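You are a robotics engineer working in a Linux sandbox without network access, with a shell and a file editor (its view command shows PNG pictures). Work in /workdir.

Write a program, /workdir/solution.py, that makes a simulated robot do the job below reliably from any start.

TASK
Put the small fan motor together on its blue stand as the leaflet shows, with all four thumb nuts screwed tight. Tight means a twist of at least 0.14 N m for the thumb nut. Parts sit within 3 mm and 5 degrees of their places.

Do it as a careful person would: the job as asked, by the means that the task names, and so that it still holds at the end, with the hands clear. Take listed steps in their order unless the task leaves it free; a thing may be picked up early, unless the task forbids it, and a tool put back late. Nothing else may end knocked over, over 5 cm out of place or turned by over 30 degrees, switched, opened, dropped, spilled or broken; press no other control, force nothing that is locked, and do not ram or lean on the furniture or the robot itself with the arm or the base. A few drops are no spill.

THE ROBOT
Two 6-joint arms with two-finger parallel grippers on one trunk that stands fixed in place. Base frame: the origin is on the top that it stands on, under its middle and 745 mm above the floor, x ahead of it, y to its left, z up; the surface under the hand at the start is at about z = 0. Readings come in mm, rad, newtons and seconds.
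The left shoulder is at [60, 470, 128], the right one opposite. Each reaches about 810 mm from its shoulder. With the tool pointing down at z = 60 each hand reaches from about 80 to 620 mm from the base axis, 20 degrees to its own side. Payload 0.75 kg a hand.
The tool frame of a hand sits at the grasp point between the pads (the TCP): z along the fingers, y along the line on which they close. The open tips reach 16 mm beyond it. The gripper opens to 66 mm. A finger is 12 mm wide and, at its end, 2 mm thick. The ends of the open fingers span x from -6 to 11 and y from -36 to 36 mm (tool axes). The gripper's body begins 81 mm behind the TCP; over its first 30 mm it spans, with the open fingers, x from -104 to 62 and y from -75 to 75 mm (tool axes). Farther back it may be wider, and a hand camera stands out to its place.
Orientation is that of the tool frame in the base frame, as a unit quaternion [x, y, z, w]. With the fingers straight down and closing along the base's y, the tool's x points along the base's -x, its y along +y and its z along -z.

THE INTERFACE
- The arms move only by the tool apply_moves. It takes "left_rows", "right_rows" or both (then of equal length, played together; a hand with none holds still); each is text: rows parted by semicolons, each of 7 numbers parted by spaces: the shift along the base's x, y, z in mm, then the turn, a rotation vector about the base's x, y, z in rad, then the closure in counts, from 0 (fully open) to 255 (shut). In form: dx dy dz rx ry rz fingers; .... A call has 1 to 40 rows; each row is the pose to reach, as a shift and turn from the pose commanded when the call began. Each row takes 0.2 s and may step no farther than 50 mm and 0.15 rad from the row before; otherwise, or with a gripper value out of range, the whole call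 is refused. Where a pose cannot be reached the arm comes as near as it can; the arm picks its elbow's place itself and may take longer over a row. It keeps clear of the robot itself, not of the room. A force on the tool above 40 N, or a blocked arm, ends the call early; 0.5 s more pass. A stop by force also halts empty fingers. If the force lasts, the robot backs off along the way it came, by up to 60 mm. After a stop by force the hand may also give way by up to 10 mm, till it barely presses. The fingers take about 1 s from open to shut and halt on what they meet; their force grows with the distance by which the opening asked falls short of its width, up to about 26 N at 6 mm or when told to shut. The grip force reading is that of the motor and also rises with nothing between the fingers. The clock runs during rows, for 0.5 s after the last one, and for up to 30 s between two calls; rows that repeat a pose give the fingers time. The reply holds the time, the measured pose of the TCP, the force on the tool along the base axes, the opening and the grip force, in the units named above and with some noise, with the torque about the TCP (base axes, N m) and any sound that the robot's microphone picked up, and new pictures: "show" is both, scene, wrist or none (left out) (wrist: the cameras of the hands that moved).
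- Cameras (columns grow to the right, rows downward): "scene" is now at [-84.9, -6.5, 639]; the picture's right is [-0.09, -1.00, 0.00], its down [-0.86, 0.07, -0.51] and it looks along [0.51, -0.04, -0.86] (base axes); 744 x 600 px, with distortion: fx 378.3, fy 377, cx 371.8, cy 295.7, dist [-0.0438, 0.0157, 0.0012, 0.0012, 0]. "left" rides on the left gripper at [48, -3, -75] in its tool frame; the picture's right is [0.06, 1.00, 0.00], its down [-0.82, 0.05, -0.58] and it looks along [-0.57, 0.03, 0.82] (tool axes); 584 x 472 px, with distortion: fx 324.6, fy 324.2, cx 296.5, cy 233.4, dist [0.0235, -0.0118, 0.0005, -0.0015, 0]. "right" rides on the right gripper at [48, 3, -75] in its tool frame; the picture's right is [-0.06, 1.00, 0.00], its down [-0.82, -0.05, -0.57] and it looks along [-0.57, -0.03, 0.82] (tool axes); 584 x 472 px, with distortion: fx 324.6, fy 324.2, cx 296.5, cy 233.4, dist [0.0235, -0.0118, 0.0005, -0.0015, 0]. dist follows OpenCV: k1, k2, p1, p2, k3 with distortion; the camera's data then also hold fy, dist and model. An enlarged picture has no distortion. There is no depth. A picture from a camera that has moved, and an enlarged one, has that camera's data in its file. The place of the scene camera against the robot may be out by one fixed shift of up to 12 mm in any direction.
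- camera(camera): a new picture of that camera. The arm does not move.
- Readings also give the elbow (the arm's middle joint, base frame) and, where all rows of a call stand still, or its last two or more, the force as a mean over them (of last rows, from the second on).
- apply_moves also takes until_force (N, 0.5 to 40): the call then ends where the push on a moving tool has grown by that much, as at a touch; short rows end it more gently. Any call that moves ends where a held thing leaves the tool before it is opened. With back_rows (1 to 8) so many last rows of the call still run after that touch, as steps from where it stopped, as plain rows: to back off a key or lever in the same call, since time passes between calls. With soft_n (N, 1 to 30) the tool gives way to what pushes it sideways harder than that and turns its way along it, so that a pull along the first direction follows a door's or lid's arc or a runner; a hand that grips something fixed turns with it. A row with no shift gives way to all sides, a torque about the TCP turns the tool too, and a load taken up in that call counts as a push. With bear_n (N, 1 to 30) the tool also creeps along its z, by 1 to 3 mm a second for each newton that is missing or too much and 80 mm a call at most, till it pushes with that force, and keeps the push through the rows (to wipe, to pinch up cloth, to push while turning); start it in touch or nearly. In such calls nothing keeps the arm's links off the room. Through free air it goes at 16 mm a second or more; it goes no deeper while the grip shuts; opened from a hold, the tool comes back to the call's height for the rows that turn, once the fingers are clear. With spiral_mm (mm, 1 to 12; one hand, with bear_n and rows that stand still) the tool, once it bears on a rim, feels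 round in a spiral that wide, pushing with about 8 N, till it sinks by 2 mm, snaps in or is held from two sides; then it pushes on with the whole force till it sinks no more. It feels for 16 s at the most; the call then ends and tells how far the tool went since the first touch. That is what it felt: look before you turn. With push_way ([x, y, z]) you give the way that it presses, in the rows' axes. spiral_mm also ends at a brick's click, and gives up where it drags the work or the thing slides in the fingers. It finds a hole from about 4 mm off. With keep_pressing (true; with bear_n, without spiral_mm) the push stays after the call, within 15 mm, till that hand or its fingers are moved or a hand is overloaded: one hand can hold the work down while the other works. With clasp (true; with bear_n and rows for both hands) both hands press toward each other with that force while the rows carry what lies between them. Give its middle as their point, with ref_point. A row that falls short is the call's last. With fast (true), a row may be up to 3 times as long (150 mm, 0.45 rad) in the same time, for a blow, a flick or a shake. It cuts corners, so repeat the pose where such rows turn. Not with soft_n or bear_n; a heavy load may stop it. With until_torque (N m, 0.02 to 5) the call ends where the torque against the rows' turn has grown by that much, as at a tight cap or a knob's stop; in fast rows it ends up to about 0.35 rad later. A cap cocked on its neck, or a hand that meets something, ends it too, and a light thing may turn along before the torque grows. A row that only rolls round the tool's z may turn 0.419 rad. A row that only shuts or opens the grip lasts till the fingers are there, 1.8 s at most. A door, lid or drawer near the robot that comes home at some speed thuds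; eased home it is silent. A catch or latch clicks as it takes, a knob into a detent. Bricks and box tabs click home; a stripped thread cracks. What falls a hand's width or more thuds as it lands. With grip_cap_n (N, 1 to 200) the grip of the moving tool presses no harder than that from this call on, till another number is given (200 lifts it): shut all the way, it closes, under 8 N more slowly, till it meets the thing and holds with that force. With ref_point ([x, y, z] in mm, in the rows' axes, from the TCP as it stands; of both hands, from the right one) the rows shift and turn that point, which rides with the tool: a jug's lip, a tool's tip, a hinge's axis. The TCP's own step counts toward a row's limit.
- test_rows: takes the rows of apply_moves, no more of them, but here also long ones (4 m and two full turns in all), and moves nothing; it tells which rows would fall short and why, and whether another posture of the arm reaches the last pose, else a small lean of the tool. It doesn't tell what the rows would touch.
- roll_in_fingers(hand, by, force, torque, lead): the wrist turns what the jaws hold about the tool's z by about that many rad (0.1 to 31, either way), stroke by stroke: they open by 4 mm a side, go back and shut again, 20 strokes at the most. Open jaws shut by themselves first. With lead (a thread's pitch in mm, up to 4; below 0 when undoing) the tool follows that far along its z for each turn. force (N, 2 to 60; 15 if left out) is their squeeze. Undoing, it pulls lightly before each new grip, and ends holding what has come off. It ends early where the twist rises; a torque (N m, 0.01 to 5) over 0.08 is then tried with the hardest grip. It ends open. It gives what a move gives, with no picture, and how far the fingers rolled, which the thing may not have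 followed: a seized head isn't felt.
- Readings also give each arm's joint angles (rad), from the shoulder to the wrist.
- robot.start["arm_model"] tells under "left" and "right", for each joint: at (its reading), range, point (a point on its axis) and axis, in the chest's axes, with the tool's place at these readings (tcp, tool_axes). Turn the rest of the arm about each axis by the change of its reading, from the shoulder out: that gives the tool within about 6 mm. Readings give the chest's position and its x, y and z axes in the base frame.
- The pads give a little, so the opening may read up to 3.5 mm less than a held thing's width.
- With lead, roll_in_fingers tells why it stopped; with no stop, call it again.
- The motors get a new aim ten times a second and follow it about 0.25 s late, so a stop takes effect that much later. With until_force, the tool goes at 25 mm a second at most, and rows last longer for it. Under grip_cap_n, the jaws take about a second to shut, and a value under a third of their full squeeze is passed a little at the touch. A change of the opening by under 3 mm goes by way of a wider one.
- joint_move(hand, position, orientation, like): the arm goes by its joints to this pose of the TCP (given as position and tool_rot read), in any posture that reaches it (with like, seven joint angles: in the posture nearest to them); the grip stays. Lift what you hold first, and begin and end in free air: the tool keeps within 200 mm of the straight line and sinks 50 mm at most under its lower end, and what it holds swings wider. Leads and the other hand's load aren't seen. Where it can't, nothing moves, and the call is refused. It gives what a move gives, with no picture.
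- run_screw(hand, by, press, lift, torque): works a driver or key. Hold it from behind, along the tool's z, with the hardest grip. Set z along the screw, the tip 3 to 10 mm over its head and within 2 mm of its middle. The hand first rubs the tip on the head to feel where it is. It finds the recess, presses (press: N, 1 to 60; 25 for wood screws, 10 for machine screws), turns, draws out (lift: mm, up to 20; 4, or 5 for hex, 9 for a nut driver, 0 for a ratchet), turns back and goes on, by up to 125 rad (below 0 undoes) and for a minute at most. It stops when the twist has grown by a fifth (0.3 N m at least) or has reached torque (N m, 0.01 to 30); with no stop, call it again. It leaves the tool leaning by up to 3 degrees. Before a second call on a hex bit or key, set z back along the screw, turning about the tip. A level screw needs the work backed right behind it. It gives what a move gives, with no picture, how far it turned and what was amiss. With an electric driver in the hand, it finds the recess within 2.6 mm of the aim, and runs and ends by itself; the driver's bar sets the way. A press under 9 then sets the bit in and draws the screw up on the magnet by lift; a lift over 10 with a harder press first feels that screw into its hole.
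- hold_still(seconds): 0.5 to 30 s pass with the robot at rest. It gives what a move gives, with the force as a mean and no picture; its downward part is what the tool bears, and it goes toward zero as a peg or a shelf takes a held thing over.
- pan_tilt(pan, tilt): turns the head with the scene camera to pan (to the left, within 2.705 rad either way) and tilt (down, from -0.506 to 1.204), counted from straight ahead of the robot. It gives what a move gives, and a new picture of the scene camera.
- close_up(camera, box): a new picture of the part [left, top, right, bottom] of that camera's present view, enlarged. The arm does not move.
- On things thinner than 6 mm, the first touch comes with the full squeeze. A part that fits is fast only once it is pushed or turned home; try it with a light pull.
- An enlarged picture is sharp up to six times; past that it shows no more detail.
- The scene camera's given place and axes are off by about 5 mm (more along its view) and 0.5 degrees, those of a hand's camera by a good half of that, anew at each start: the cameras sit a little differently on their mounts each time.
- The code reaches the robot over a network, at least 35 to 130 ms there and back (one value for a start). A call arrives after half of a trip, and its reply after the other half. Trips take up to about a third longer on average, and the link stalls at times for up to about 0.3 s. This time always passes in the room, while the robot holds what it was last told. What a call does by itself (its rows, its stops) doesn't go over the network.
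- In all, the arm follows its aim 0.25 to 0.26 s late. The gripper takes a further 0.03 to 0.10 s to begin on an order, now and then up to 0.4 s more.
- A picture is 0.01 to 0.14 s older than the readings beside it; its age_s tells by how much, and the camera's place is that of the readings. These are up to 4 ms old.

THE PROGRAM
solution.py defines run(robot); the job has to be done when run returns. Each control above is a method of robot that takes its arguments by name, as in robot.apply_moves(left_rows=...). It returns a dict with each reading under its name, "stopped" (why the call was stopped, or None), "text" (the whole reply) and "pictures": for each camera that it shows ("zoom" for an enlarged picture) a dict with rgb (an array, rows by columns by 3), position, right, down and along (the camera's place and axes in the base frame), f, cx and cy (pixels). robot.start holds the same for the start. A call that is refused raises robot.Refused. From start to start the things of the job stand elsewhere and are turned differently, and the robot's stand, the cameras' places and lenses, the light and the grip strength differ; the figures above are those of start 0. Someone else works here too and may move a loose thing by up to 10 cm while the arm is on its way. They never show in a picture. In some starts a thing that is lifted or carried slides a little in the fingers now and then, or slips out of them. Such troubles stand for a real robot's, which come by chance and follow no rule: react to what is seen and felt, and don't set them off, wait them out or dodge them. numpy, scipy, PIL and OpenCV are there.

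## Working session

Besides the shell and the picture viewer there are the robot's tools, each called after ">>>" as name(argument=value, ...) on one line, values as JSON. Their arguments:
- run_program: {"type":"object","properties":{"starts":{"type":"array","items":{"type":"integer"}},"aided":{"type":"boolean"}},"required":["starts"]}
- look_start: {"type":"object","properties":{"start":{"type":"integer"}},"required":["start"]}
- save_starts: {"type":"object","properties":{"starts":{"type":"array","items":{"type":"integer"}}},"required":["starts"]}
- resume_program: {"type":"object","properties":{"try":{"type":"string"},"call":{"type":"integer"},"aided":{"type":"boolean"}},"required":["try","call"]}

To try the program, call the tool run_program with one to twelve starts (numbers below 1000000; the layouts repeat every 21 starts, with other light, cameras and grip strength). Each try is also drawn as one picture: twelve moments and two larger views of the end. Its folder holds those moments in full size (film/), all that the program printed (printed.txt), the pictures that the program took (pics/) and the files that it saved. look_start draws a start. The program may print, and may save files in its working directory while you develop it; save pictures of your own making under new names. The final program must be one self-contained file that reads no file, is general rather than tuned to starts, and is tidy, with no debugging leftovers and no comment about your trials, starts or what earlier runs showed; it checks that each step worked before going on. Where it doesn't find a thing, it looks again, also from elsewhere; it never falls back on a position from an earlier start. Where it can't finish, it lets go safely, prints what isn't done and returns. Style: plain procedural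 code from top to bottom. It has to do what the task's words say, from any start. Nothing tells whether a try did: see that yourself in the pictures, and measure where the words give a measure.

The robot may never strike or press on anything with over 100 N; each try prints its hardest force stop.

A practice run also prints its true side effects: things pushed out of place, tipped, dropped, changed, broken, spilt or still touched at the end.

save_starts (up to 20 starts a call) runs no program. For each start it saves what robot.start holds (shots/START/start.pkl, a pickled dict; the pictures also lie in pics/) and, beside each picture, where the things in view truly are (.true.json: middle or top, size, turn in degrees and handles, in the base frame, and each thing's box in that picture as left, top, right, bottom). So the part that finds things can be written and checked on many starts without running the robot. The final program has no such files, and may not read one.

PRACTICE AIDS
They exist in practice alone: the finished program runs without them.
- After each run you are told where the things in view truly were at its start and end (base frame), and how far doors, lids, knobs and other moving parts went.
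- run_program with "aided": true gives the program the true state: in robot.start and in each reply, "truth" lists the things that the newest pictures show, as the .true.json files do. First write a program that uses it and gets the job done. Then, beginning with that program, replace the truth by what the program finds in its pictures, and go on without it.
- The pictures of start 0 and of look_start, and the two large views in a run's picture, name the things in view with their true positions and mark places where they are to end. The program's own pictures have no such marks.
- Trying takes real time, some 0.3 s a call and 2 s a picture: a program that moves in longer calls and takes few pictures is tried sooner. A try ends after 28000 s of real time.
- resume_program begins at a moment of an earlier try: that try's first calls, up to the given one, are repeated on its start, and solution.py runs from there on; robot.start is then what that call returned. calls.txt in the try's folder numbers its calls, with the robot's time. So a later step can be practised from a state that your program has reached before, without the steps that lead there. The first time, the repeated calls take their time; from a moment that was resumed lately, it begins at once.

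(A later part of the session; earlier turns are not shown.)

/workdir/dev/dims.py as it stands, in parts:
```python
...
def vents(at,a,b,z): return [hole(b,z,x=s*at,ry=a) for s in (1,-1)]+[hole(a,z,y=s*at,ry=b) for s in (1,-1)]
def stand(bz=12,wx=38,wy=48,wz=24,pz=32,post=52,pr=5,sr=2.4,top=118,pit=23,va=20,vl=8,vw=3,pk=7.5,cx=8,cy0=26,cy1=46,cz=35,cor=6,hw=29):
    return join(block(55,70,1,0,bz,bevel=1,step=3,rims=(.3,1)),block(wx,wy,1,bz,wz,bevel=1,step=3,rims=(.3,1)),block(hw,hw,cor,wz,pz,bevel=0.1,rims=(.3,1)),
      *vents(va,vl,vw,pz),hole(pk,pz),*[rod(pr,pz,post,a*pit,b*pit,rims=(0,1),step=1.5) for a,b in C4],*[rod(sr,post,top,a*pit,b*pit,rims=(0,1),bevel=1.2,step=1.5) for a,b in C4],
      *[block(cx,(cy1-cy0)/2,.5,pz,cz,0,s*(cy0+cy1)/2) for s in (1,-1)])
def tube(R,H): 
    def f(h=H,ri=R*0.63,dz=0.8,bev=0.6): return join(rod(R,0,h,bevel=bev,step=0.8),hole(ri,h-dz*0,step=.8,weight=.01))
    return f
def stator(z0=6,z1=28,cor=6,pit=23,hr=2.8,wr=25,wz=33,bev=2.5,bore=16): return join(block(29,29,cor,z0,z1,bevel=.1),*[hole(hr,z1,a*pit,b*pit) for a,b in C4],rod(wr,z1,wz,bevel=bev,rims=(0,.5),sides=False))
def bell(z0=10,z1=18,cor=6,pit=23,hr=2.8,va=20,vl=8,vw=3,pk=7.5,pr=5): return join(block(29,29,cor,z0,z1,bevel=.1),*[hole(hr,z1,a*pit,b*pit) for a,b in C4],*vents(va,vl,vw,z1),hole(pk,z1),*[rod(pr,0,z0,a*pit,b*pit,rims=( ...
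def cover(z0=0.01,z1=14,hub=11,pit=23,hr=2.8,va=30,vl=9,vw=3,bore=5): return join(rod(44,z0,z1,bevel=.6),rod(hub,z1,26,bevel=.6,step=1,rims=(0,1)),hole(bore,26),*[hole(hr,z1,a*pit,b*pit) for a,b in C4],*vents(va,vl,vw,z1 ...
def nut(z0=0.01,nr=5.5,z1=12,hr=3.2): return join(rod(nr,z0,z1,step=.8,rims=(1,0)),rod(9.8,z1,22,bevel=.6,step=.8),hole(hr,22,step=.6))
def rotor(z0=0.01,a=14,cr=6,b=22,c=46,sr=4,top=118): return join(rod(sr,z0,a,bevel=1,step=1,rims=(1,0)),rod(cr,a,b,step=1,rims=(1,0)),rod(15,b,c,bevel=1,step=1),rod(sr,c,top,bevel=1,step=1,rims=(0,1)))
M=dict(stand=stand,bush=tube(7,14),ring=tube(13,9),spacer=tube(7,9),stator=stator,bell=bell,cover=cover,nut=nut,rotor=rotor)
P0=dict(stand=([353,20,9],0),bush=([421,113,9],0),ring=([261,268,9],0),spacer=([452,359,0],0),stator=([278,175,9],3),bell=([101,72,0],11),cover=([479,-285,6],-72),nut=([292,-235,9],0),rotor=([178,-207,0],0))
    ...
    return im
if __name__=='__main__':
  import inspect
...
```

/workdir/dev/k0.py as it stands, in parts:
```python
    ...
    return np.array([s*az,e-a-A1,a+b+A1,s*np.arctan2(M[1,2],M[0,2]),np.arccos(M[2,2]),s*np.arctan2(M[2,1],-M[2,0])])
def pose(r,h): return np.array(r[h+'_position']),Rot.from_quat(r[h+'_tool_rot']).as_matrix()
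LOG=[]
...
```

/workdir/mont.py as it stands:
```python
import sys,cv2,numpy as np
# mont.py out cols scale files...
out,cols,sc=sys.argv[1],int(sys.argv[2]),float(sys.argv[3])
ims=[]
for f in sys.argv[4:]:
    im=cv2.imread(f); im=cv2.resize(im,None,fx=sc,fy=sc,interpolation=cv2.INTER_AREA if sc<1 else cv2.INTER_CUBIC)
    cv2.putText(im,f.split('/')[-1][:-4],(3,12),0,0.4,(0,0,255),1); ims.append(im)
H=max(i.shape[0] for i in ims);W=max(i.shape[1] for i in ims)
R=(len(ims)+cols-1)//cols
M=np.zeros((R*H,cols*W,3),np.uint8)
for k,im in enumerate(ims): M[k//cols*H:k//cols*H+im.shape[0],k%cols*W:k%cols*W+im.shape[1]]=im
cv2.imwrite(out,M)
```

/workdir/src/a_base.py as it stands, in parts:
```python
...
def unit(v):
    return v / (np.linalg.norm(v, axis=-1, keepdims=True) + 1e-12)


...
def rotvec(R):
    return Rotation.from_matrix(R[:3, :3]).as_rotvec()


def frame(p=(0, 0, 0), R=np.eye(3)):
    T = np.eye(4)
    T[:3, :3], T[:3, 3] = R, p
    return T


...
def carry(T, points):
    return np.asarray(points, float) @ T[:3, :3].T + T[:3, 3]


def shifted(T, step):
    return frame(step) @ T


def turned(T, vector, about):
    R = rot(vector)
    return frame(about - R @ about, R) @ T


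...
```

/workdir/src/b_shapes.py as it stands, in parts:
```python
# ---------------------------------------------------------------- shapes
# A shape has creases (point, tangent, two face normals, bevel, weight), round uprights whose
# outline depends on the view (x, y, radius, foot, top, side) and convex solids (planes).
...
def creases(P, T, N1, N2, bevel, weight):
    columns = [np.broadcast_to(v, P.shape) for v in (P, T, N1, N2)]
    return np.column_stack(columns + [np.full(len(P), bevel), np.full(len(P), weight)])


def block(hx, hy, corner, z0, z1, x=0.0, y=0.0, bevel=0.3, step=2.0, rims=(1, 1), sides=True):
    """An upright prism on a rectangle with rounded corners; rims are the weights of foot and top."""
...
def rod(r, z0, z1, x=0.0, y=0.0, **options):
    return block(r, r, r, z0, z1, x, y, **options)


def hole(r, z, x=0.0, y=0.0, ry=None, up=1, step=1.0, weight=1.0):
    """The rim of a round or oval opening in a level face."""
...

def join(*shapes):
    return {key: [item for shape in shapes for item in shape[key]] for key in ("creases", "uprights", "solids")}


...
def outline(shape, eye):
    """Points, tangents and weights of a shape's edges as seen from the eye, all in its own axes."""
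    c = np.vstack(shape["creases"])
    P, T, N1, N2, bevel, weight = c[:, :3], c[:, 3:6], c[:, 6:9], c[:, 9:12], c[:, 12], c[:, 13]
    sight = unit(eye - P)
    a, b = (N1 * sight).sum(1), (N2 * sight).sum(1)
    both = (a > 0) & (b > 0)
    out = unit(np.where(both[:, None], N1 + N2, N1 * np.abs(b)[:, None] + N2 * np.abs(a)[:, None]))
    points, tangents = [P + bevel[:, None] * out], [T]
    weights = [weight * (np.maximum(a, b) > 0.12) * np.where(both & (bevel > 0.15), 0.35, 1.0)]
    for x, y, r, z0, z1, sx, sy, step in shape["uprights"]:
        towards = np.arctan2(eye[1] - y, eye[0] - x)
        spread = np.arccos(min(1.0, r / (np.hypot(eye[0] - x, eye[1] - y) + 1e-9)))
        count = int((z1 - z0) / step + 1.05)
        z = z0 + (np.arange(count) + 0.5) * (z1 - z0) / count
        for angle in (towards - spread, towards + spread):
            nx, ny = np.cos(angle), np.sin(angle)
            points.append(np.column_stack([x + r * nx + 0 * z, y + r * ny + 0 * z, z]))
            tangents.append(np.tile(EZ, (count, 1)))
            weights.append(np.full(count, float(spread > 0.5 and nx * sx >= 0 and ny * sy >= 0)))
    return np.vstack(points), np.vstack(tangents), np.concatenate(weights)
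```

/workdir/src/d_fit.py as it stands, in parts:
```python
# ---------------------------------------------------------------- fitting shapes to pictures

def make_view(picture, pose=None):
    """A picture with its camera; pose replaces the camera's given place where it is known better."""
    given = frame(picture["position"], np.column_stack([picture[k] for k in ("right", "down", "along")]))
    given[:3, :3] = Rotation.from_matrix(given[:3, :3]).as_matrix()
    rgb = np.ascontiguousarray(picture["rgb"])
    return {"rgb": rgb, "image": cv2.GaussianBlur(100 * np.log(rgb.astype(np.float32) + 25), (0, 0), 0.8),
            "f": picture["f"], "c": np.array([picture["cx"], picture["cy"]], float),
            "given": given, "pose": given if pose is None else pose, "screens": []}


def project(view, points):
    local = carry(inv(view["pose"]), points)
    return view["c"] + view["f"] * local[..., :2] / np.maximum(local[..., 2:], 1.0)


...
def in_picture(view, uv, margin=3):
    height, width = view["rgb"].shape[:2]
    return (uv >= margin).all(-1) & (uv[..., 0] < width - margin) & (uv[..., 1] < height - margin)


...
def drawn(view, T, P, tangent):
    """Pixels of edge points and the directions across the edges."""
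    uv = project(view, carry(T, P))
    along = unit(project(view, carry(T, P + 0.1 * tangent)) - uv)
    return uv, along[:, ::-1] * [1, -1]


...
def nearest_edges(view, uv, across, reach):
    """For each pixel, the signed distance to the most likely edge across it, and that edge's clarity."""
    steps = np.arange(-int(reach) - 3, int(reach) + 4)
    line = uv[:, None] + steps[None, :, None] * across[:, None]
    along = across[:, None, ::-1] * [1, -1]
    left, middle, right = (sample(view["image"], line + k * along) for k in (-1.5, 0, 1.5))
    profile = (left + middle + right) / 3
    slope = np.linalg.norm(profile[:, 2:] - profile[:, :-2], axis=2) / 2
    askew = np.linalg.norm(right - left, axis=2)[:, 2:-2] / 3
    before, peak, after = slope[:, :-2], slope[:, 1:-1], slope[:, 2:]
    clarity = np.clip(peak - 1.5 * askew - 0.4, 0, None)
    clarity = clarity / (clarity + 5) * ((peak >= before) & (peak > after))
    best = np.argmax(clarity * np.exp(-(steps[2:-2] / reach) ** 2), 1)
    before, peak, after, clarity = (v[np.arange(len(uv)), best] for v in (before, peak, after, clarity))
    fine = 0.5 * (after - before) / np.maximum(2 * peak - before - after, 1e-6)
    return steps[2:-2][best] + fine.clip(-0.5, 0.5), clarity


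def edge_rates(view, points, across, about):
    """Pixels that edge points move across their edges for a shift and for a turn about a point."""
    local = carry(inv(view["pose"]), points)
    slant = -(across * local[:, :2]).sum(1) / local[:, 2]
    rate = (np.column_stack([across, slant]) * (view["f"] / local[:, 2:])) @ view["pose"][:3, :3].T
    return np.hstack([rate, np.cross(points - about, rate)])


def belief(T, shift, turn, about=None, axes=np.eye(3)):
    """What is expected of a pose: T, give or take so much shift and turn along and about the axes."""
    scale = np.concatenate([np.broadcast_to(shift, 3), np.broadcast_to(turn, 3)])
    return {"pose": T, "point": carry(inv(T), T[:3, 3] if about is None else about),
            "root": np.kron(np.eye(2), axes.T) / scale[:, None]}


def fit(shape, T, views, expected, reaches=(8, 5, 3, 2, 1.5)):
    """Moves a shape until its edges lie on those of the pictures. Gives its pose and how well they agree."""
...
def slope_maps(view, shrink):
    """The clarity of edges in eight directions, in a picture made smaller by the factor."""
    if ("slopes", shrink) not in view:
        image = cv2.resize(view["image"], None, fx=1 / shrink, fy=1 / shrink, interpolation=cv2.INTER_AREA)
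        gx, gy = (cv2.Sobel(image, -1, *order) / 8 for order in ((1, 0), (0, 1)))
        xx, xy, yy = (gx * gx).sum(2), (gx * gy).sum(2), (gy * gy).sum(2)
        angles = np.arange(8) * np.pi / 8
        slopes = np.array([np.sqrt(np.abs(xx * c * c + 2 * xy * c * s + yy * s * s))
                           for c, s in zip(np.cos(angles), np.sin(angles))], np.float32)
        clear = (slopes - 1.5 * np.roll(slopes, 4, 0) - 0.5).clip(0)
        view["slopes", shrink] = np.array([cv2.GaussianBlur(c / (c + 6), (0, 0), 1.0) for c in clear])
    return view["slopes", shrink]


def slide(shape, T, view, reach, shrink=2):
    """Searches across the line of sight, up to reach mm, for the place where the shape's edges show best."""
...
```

View /workdir/view/a.png

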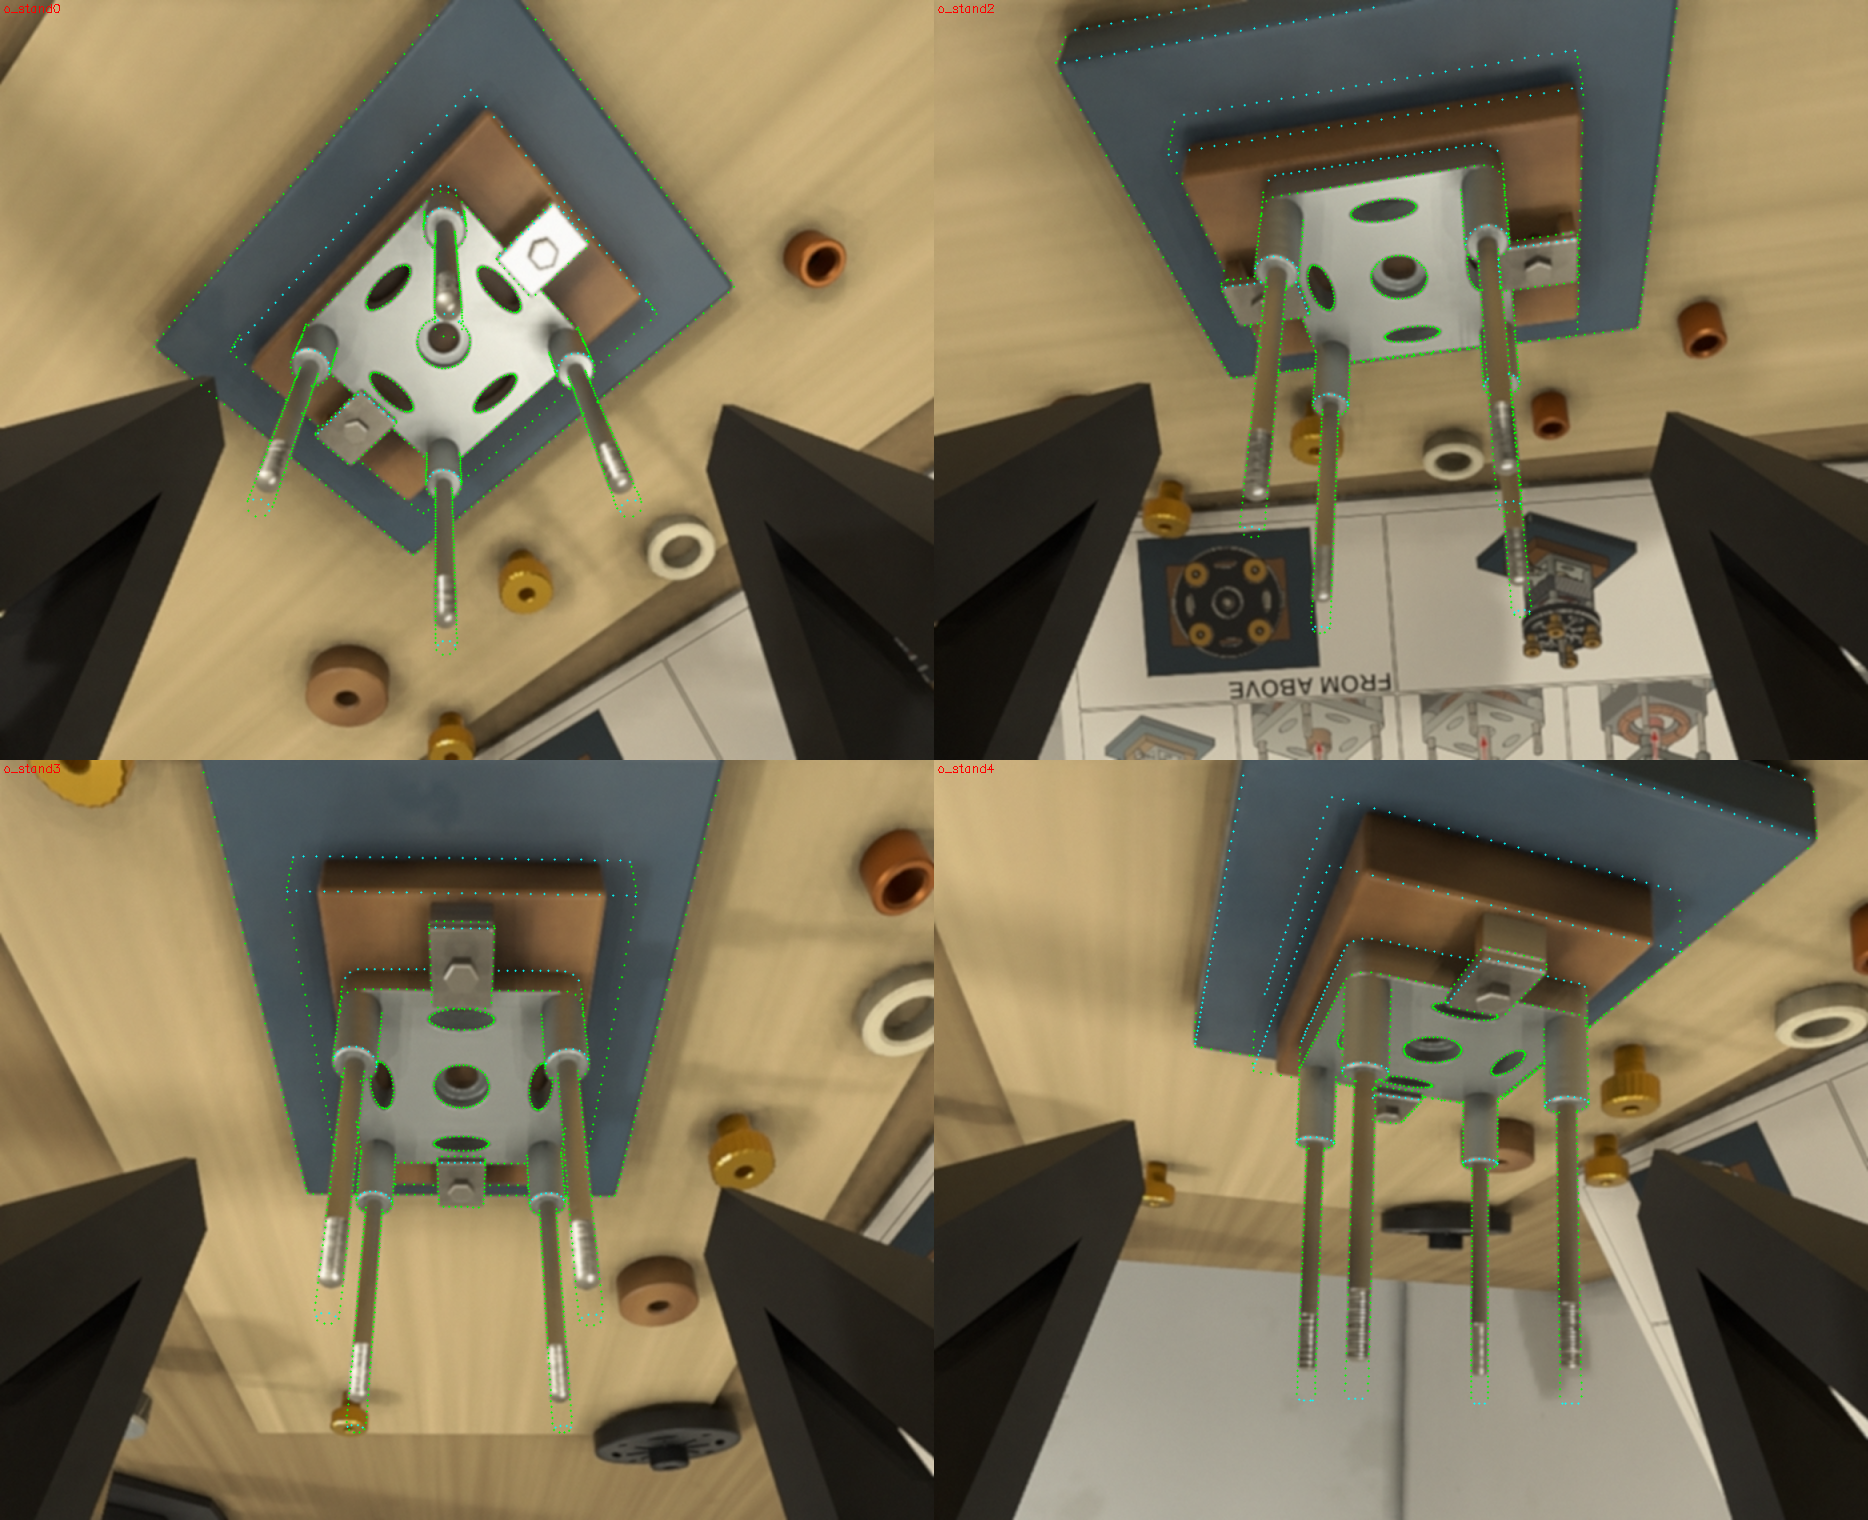

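```bash
cd /workdir && python3 - <<'E'
s=open('src/b_shapes.py').read()
s=s.replace('''def join(*shapes):''','''def tube(r, height, bore, outer, inner):
    """A tube with chamfers of the given sizes on its outer and inner rims."""
    a = np.arange(0, 2 * np.pi, 2 * np.pi / int(7 * r + 0.55))
    out = np.column_stack([np.cos(a), np.sin(a), 0 * a])
    edges = []
    for up, z in ((EZ, height), (-EZ, 0)):
        for radius, depth, n1, n2 in ((r, outer, out, out + up), (r - outer, 0, out + up, up),
                                      (bore + inner, 0, up, up - out), (bore, inner, up - out, -out)):
            edges.append(creases(radius * out + z * EZ - depth * up, np.cross(EZ, out), unit(n1), unit(n2), 0.0, 1.0))
    shape = rod(r, outer, height - outer, bevel=0.0, step=0.7, rims=(0, 0))
    return {**shape, "creases": edges, "solids": rod(r, inner, height - inner, bevel=0.0)["solids"]}


def join(*shapes):''')
s=s.replace("np.where(both & (bevel > 0.15), 0.35, 1.0)]","np.where(both & faint, 0.3, 1.0)]").replace("    points, tangents = [P + bevel","    faint = (bevel > 0.15) | (np.abs((N1 * N2).sum(1) - 0.7) < 0.2)\n    points, tangents = [P + bevel")
open('src/b_shapes.py','w').write(s)
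s=open('dev/dims.py').read()
s=s.replace("bz=12,wx=38,wy=48,wz=24,pz=32,post=52,pr=5,sr=2.4,top=118,pit=23,va=20,vl=8,vw=3,pk=7.5,cx=8,cy0=26,cy1=46,cz=35,cor=6,hw=29","bx=55,by=70,b0=0.01,bz=12,wx=32,wy=48,wz=26,post=54,pr=5,sr=2.25,top=118,va=21,vl=8,vw=3,pk=7.35,cx=7,cy0=26,cy1=46,cz=36.5,cor=5,hw=29").replace("    return join(block(55,70,1,0,bz","    pz=34;pit=24\n    return join(block(bx,by,1,b0,bz")
a=s.index('def tube');b=s.index('def stator')
s=s[:a]+'''def tb(R,H,B,o,i):
    def f(h=H,bore=B,outer=o,inner=i): return tube(R,h,bore,outer,inner)
    return f
'''+s[b:]
s=s.replace('bush=tube(7,14),ring=tube(13,9),spacer=tube(7,9)','bush=tb(7,14,4.35,.5,.8),ring=tb(13,9,7.5,.6,1),spacer=tb(7,9,4.35,.5,.8)')
s=s.replace("def stator(z0=6,z1=28,cor=6,pit=23,hr=2.8,wr=25,wz=33,bev=2.5,bore=16): return join(block(29,29,","def stator(z0=7,cor=5,hw=29,hr=2.7,wr=25.5,wz=34,bev=3):\n    z1=27;pit=24\n    return join(block(hw,hw,")
s=s.replace("pit=23,hr=2.8,va=20,vl=8,vw=3,pk=7.5,pr=5","pit=24,hr=2.7,va=21,vl=8,vw=3,pk=7.35,pr=5").replace("def cover(z0=0.01,z1=14,hub=11,pit=23,hr=2.8,va=30,vl=9,vw=3,bore=5): return join(rod(44,","def cover(R=44,z0=0.01,z1=14,hub=11,hr=2.7,va=31,vl=9,vw=3,bore=4.8):\n    pit=24\n    return join(rod(R,").replace('a=14,cr=6,b=22,c=46','a=14,cr=6.5,b=24,c=44')
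open('dev/dims.py','w').write(s)
E
python3 dev/dims.py stand bush ring spacer stator cover rotor nut; python3 - <<'E'
import cv2
for n,c in (('bush0',250),('ring1',250),('spacer2',250),('nut1',250),('nut2',250),('stator1',420),('cover1',420),('rotor1',420)):
    im=cv2.imread(f'/workdir/view/o_{n}.png'); cv2.imwrite(f'/workdir/view/c_{n}.png',cv2.resize(im[480-c:480+c,584-c:584+c],(500,500),interpolation=cv2.INTER_AREA))
E
python3 mont.py view/a.png 4 0.9 view/c_*.png
```

```text
stand bx=54.63(0.02) by=69.63(0.03) b0=-1.92(0.15) bz=11.71(0.04) wx=31.70(0.03) wy=47.78(0.03) wz=26.40(0.04) post=53.95(0.05) pr=4.96(0.01) sr=2.25(0.01) top=114.16(0.06) va=21.00(0.01) vl=7.90(0.02) vw=2.98(0.02) pk=7.30(0.02) cx=7.00(0.02) cy0=26.00(0.04) cy1=46.09(0.04) cz=36.59(0.04) cor=5.41(0.15) hw=29.13(0.02)
   0.8 [-4.9 -6.   2.1] [-1.3  1.7  1.6]
   0.83 [-2.8 -2.8  2.5] [-1.5  2.1  2.2]
   0.79 [-3.9 -1.4 -1.2] [-1.4  2.   1.8]
   0.83 [-3.3 -6.2  7.7] [-1.4  1.8  2.3]
   0.81 [4.8 0.4 7.4] [-1.3  1.8  2.9]
bush h=14.32(0.04) bore=4.15(0.01) outer=0.63(0.02) inner=0.99(0.01)
   0.81 [-2.6 -3.9  0.6] [-2.1  0.7  2.7]
   0.85 [-0.1  0.5  1.7] [-1.6  1.5 -7.6]
   0.81 [3.2 4.7 2.3] [-1.6  1.6 -0.4]
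ring h=9.64(0.03) bore=7.62(0.01) outer=1.01(0.01) inner=1.02(0.01)
   0.83 [-3.2 -5.9 -2.5] [-1.8  0.6 -4.5]
   0.79 [-0.6 -2.7  0.2] [-1.7  1.4  2.5]
   0.8 [ 1.5 -0.1  1.1] [-2.   1.7  2.2]
spacer h=9.71(0.03) bore=4.23(0.01) outer=0.61(0.01) inner=1.01(0.01)
   0.86 [ 2.  -4.8 -3. ] [-2.4 -1.3  2.7]
   0.82 [ 3.4 -0.2 -1.1] [-2.5 -0.2  0.6]
   0.83 [ 4.1  2.4 -0. ] [-2.4  0.3  2. ]
stator z0=6.89(0.03) cor=5.45(0.06) hw=29.02(0.02) hr=2.70(0.01) wr=26.24(0.06) wz=35.65(0.11) bev=6.60(0.28)
   0.81 [-3.8 -5.2 -2. ] [-1.5  1.4  2.3]
   0.79 [-1.8 -1.8 -1.6] [-1.6  1.8  2.3]
   0.79 [-0.6  2.5 -2.6] [-1.3  2.2  2.1]
cover R=43.71(0.03) z0=1.29(0.04) z1=14.42(0.02) hub=11.35(0.03) hr=2.66(0.01) va=31.00(0.02) vl=8.66(0.02) vw=3.00(0.01) bore=4.79(0.02)
   0.81 [ 2.2  2.7 -4.4] [ 2.5 -3.8 -1.9]
   0.77 [ 4.   4.2 -2.5] [ 3.3 -3.7 -1.7]
   0.78 [ 4.7  5.4 -0.6] [ 3.9 -3.6 -1.4]
rotor z0=-0.70(0.26) a=13.31(0.24) cr=6.36(0.07) b=24.19(0.23) c=43.87(0.23) sr=3.98(0.01) top=119.34(0.28)
   0.7 [  5.6  13.  -10.7] [ 1.4 -0.1  1.1]
   0.79 [ 1.9  8.3 -2.4] [ 0.9  1.  -7.2]
nut z0=1.06(0.04) nr=5.13(0.02) z1=12.85(0.03) hr=3.33(0.01)
   0.68 [ 2.3  1.4 -2.4] [-0.7  2.7  3.3]
   0.72 [1.8 1.8 0.6] [-1.1  2.5 -1.6]
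   0.76 [-0.1  2.5  2.5] [ 0.   2.1 -5. ]
```

View /workdir/view/a.png

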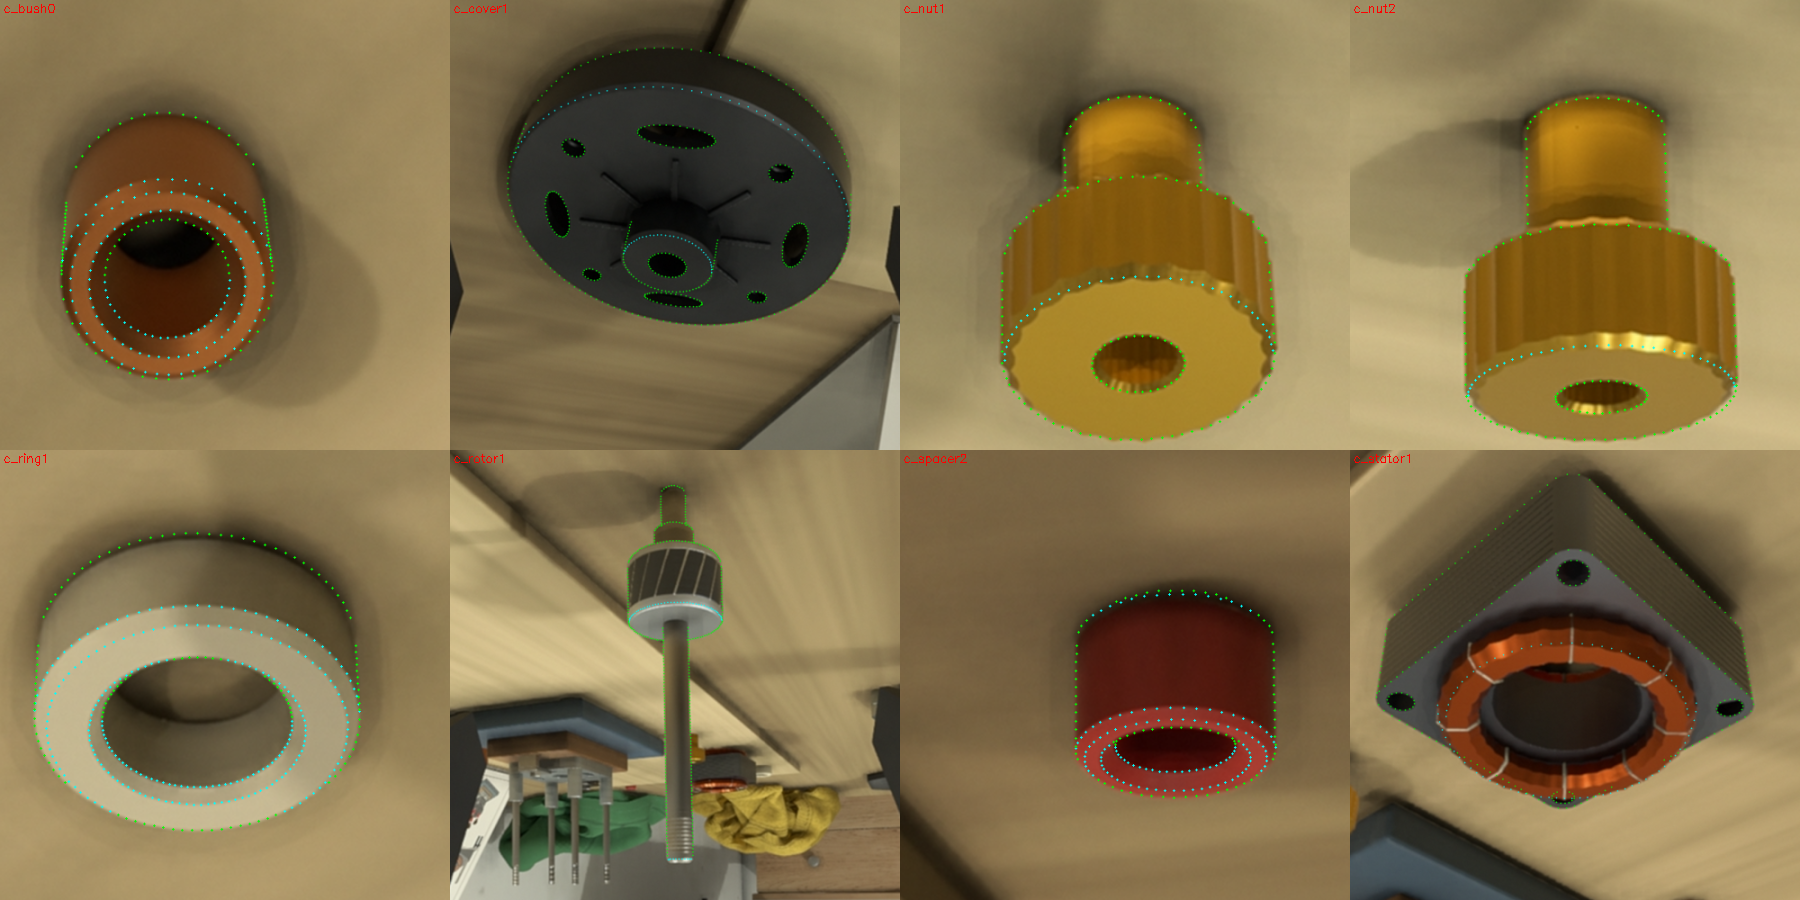

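```bash
cd /workdir && python3 - <<'E'
s=open('src/d_fit.py').read()
s=s.replace('''    return {"rgb": rgb, "image": cv2.GaussianBlur(100 * np.log(rgb.astype(np.float32) + 25), (0, 0), 0.8),
            "f": picture["f"], "c": np.array([picture["cx"], picture["cy"]], float),''','''    f, cx, cy = picture["f"], picture["cx"], picture["cy"]
    if picture.get("dist") is not None:
        lens = np.array([[f, 0, cx], [0, picture["fy"], cy], [0, 0, 1]])
        rgb = cv2.undistort(rgb, lens, np.array(picture["dist"]), None, np.array([[f, 0, cx], [0, f, cy], [0, 0, 1]]))
    return {"rgb": rgb, "image": cv2.GaussianBlur(rgb.astype(np.float32), (0, 0), 0.8), "f": f, "c": np.array([cx, cy]),''')
s=s.replace('''    clarity = np.clip(peak - 1.5 * askew - 0.4, 0, None)
''','''    clarity = np.clip(peak - 1.5 * askew - 0.4, 0, None) * 100 / (profile[:, 2:-2].mean(2) + 25)
''')
s=s.replace("clear = (slopes - 1.5 * np.roll(slopes, 4, 0) - 0.5).clip(0)","clear = (slopes - 1.5 * np.roll(slopes, 4, 0) - 0.5).clip(0) * 100 / (image.mean(2) + 25)")
open('src/d_fit.py','w').write(s)
s=open('dev/dims.py').read()
s=s.replace("wr=25.5,wz=34,bev=3):","wr=25.5,wz=34,bore=16):\n    bev=3").replace("rod(wr,z1,wz,bevel=bev,rims=(0,.5),sides=False))","hole(bore,z1),{**rod(wr,z1,wz,bevel=bev,rims=(0,.5),sides=False),'solids':[]})").replace('top=118,va','top=114,va').replace('b0=0.01','b0=-3')
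open('dev/dims.py','w').write(s)
E
python3 dev/dims.py stand bush ring spacer stator bell cover rotor nut | grep -v '^  '
cat > dev/fing.py <<'E'
exec(open('/workdir/dev/dims.py').read().split("if __name__")[0])
import json,glob
def loadpic(f):
    p=json.load(open(f[:-4]+'.json')); p={k:(np.array(v) if isinstance(v,list) else v) for k,v in p.items()}; p['rgb']=cv2.imread(f)[:,:,::-1]; return p
def rpose(r,h): return frame(r[h+'_position'],Rotation.from_quat(r[h+'_tool_rot']).as_matrix())
S=[pickle.load(open(f'/workdir/shots/{i}/start.pkl','rb')) for i in range(40)]
MN={}
for h in ('left','right'):
    Ms=[inv(rpose(s,h))@make_view(s['pictures'][h])['given'] for s in S]
    print(h,np.mean([m[:3,3] for m in Ms],0),np.std([m[:3,3] for m in Ms],0),np.mean([rotvec(m) for m in Ms],0),np.std([rotvec(m) for m in Ms],0))
    print([ (s['pictures'][h]['f'],s['pictures'][h]['rgb'].shape[1]) for s in S[:8]])
    MN[h]=Ms
print([ (s['pictures']['scene']['f'],s['pictures']['scene']['rgb'].shape[1]) for s in S[:8]])
def line(a,b,n):
    a,b=np.array(a),np.array(b); return a+(b-a)*((np.arange(n)+.5)/n)[:,None],np.tile(unit(b-a),(n,1))
def fingers(w,x0=-2.6,x1=7.6,z0=16,z1=16,yi0=-1.3,yi1=-1.3,yo=1,a=.37,b=.232,c=.095,d=.41):
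    E=[]
    for s in (1,-1):
        m=np.array([1,s,1]);o=np.array([0,w/2,0])
        A=np.array([x0,yi0,z0])+o;B=np.array([x1,yi1,z1])+o;C=np.array([x1,yo,z1])+o
        for p,q,n in ((A,B,14),(A,A+np.array([-a,c,-1])*36,36),(C,C+np.array([b,d,-1])*30,36)):
            P,T=line(p*m,q*m,n); E.append(creases(P,T,-EZ,-EZ,0,1))
    return {'creases':E,'uprights':[],'solids':[]}
import inspect
par={k:p.default for k,p in inspect.signature(fingers).parameters.items() if k!='w'};keys=list(par)
F=sorted(glob.glob('/workdir/runs/005_start0/pics/*zoom.png'))[-18:]
W=np.repeat([0,8,15.9,25.3,33.3,40.8,48.8,57.9,66.1],2)
views=[(make_view(loadpic(f),MN['left'][0]),w) for f,w in zip(F,W)][2:]
v,w=views[6];T,s=slide(fingers(w),frame(),v,8);T,s=fit(fingers(w),T,[v],belief(frame(),4,.006),(14,10,8,5,3));print(s,T[:3,3])
for reach in (12,12,8,8,6,6,4,4,3,3,2,2,2):
    n=len(keys)+6;H=np.eye(n)*1e-1;g=np.zeros(n);res=[]
    H[-3:,-3:]+=np.eye(3)*1e5;g[-3:]-=1e5*rotvec(T)
    for k in ('x1','z1'): H[keys.index(k),keys.index(k)]+=1e9
    for v,w in views:
        eye=carry(inv(T),v['pose'][:3,3]); P,t,_=outline(fingers(w,**par),eye)
        keep=in_picture(v,project(v,carry(T,P)))
        uv,ac=drawn(v,T,P[keep],t[keep]);gap,cl=nearest_edges(v,uv,ac,reach);Jp=edge_rates(v,carry(T,P[keep]),ac,T[:3,3])
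        J=np.zeros((keep.sum(),n));J[:,-6:]=Jp
        for j,k in enumerate(keys): J[:,j]=(((outline(fingers(w,**{**par,k:par[k]+1e-5}),eye)[0]-P)[keep]@T[:3,:3].T)*Jp[:,:3]).sum(1)/1e-5
        ww=cl/(1+(gap/(.6*reach))**2)**2;H+=J.T@(J*ww[:,None]);g+=J.T@(ww*gap);res.append(np.median(abs(gap)))
    d=np.linalg.solve(H,g)
    for j,k in enumerate(keys): par[k]+=d[j]
    T=shifted(turned(T,d[-3:],T[:3,3]),d[-6:-3])
print({k:round(float(x),3) for k,x in par.items()},T[:3,3],rotvec(T)/DEG,np.round(res,2))
for h in MN:
    O=[]
    for s,M in zip(S,MN[h]):
        v=make_view(s['pictures'][h],M);sh=fingers(s[h+'_gripper_width'],**par)
        T,sc=max((fit(sh,slide(sh,frame(M[:3,2]*d),v,8)[0],[v],belief(frame(),4,.006),(14,10,8,5,3,2,1.5)) for d in (-5,0,5)),key=lambda x:x[1])
        O.append(np.r_[T[:3,3],rotvec(T)/DEG,sc])
    print(h,np.round(np.mean(O,0),2),np.round(np.std(O,0),2),np.round(np.min(O,0),2))
E
python3 dev/fing.py
```

```text
stand bx=54.67(0.02) by=69.70(0.03) b0=-4.61(0.22) bz=11.75(0.04) wx=31.71(0.03) wy=47.87(0.03) wz=26.24(0.04) post=54.01(0.05) pr=4.97(0.01) sr=2.29(0.01) top=114.18(0.05) va=20.99(0.01) vl=8.01(0.02) vw=3.08(0.02) pk=7.37(0.02) cx=6.97(0.02) cy0=25.99(0.04) cy1=46.08(0.04) cz=36.59(0.04) cor=5.05(0.15) hw=29.06(0.02)
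bush h=14.36(0.04) bore=4.16(0.01) outer=0.65(0.02) inner=0.98(0.01)
ring h=9.71(0.03) bore=7.65(0.01) outer=1.00(0.01) inner=1.01(0.01)
spacer h=9.75(0.03) bore=4.25(0.01) outer=0.59(0.01) inner=1.01(0.01)
stator z0=6.95(0.03) cor=5.35(0.06) hw=29.01(0.02) hr=2.77(0.01) wr=24.83(0.03) wz=34.89(0.03) bore=15.36(0.01)
bell z0=10.02(0.05) z1=18.06(0.05) cor=5.26(0.07) pit=23.95(0.01) hr=2.75(0.01) va=20.96(0.01) vl=8.11(0.02) vw=3.07(0.01) pk=7.36(0.01) pr=4.97(0.02)
cover R=43.73(0.03) z0=1.31(0.04) z1=14.43(0.02) hub=11.41(0.03) hr=2.72(0.01) va=31.00(0.02) vl=8.71(0.02) vw=3.06(0.01) bore=4.84(0.02)
rotor z0=-0.62(0.26) a=13.41(0.24) cr=6.40(0.07) b=24.23(0.23) c=43.85(0.23) sr=4.01(0.01) top=119.14(0.28)
nut z0=1.06(0.04) nr=5.15(0.02) z1=12.86(0.03) hr=3.34(0.01)
left [ 47.66525684  -3.04534101 -74.68483655] [0.63003927 0.7253535  0.18039231] [-0.49019166 -0.4610808   1.4593647 ] [0.0012408  0.0014049  0.00124906]
[(324.6, 584), (324.6, 584), (324.6, 584), (324.6, 584), (324.6, 584), (324.6, 584), (324.6, 584), (324.6, 584)]
right [ 47.60862421   2.8030925  -75.73541113] [0.36238411 0.4349058  0.18057906] [-0.46865135 -0.49796584  1.57488532] [0.00131879 0.00119797 0.00122074]
[(324.6, 584), (324.6, 584), (324.6, 584), (324.6, 584), (324.6, 584), (324.6, 584), (324.6, 584), (324.6, 584)]
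[(378.3, 744), (321.4, 744), (359.1, 744), (382.9, 744), (302.4, 744), (369.0, 744), (306.8, 744), (296.0, 744)]
0.7150905573219212 [ 1.66347429 -1.38876903 -8.96927996]
{'x0': -2.278, 'x1': 7.6, 'z0': 15.873, 'z1': 16.0, 'yi0': -0.097, 'yi1': -0.02, 'yo': 1.373, 'a': 0.367, 'b': 0.193, 'c': 0.102, 'd': 0.454} [-2.2926763  -1.27813139  2.0501837 ] [ 1.96889196e-01 -3.01064155e-06 -3.33660080e-02] [0.19 0.25 0.22 0.19 0.37 0.85 0.36 0.87 0.24 0.41 0.24 0.36 0.12 0.21
 0.11 0.31]
left [ 0.56 -0.66  0.83  0.19 -0.03  0.08  0.91] [2.85 1.98 3.53 0.14 0.13 0.2  0.03] [-5.85 -5.22 -5.57 -0.04 -0.27 -0.24  0.82]
right [ 1.    0.33  0.32 -0.11 -0.01 -0.1   0.92] [2.47 1.7  2.79 0.14 0.16 0.15 0.03] [-4.06 -2.45 -4.64 -0.33 -0.27 -0.37  0.84]
```

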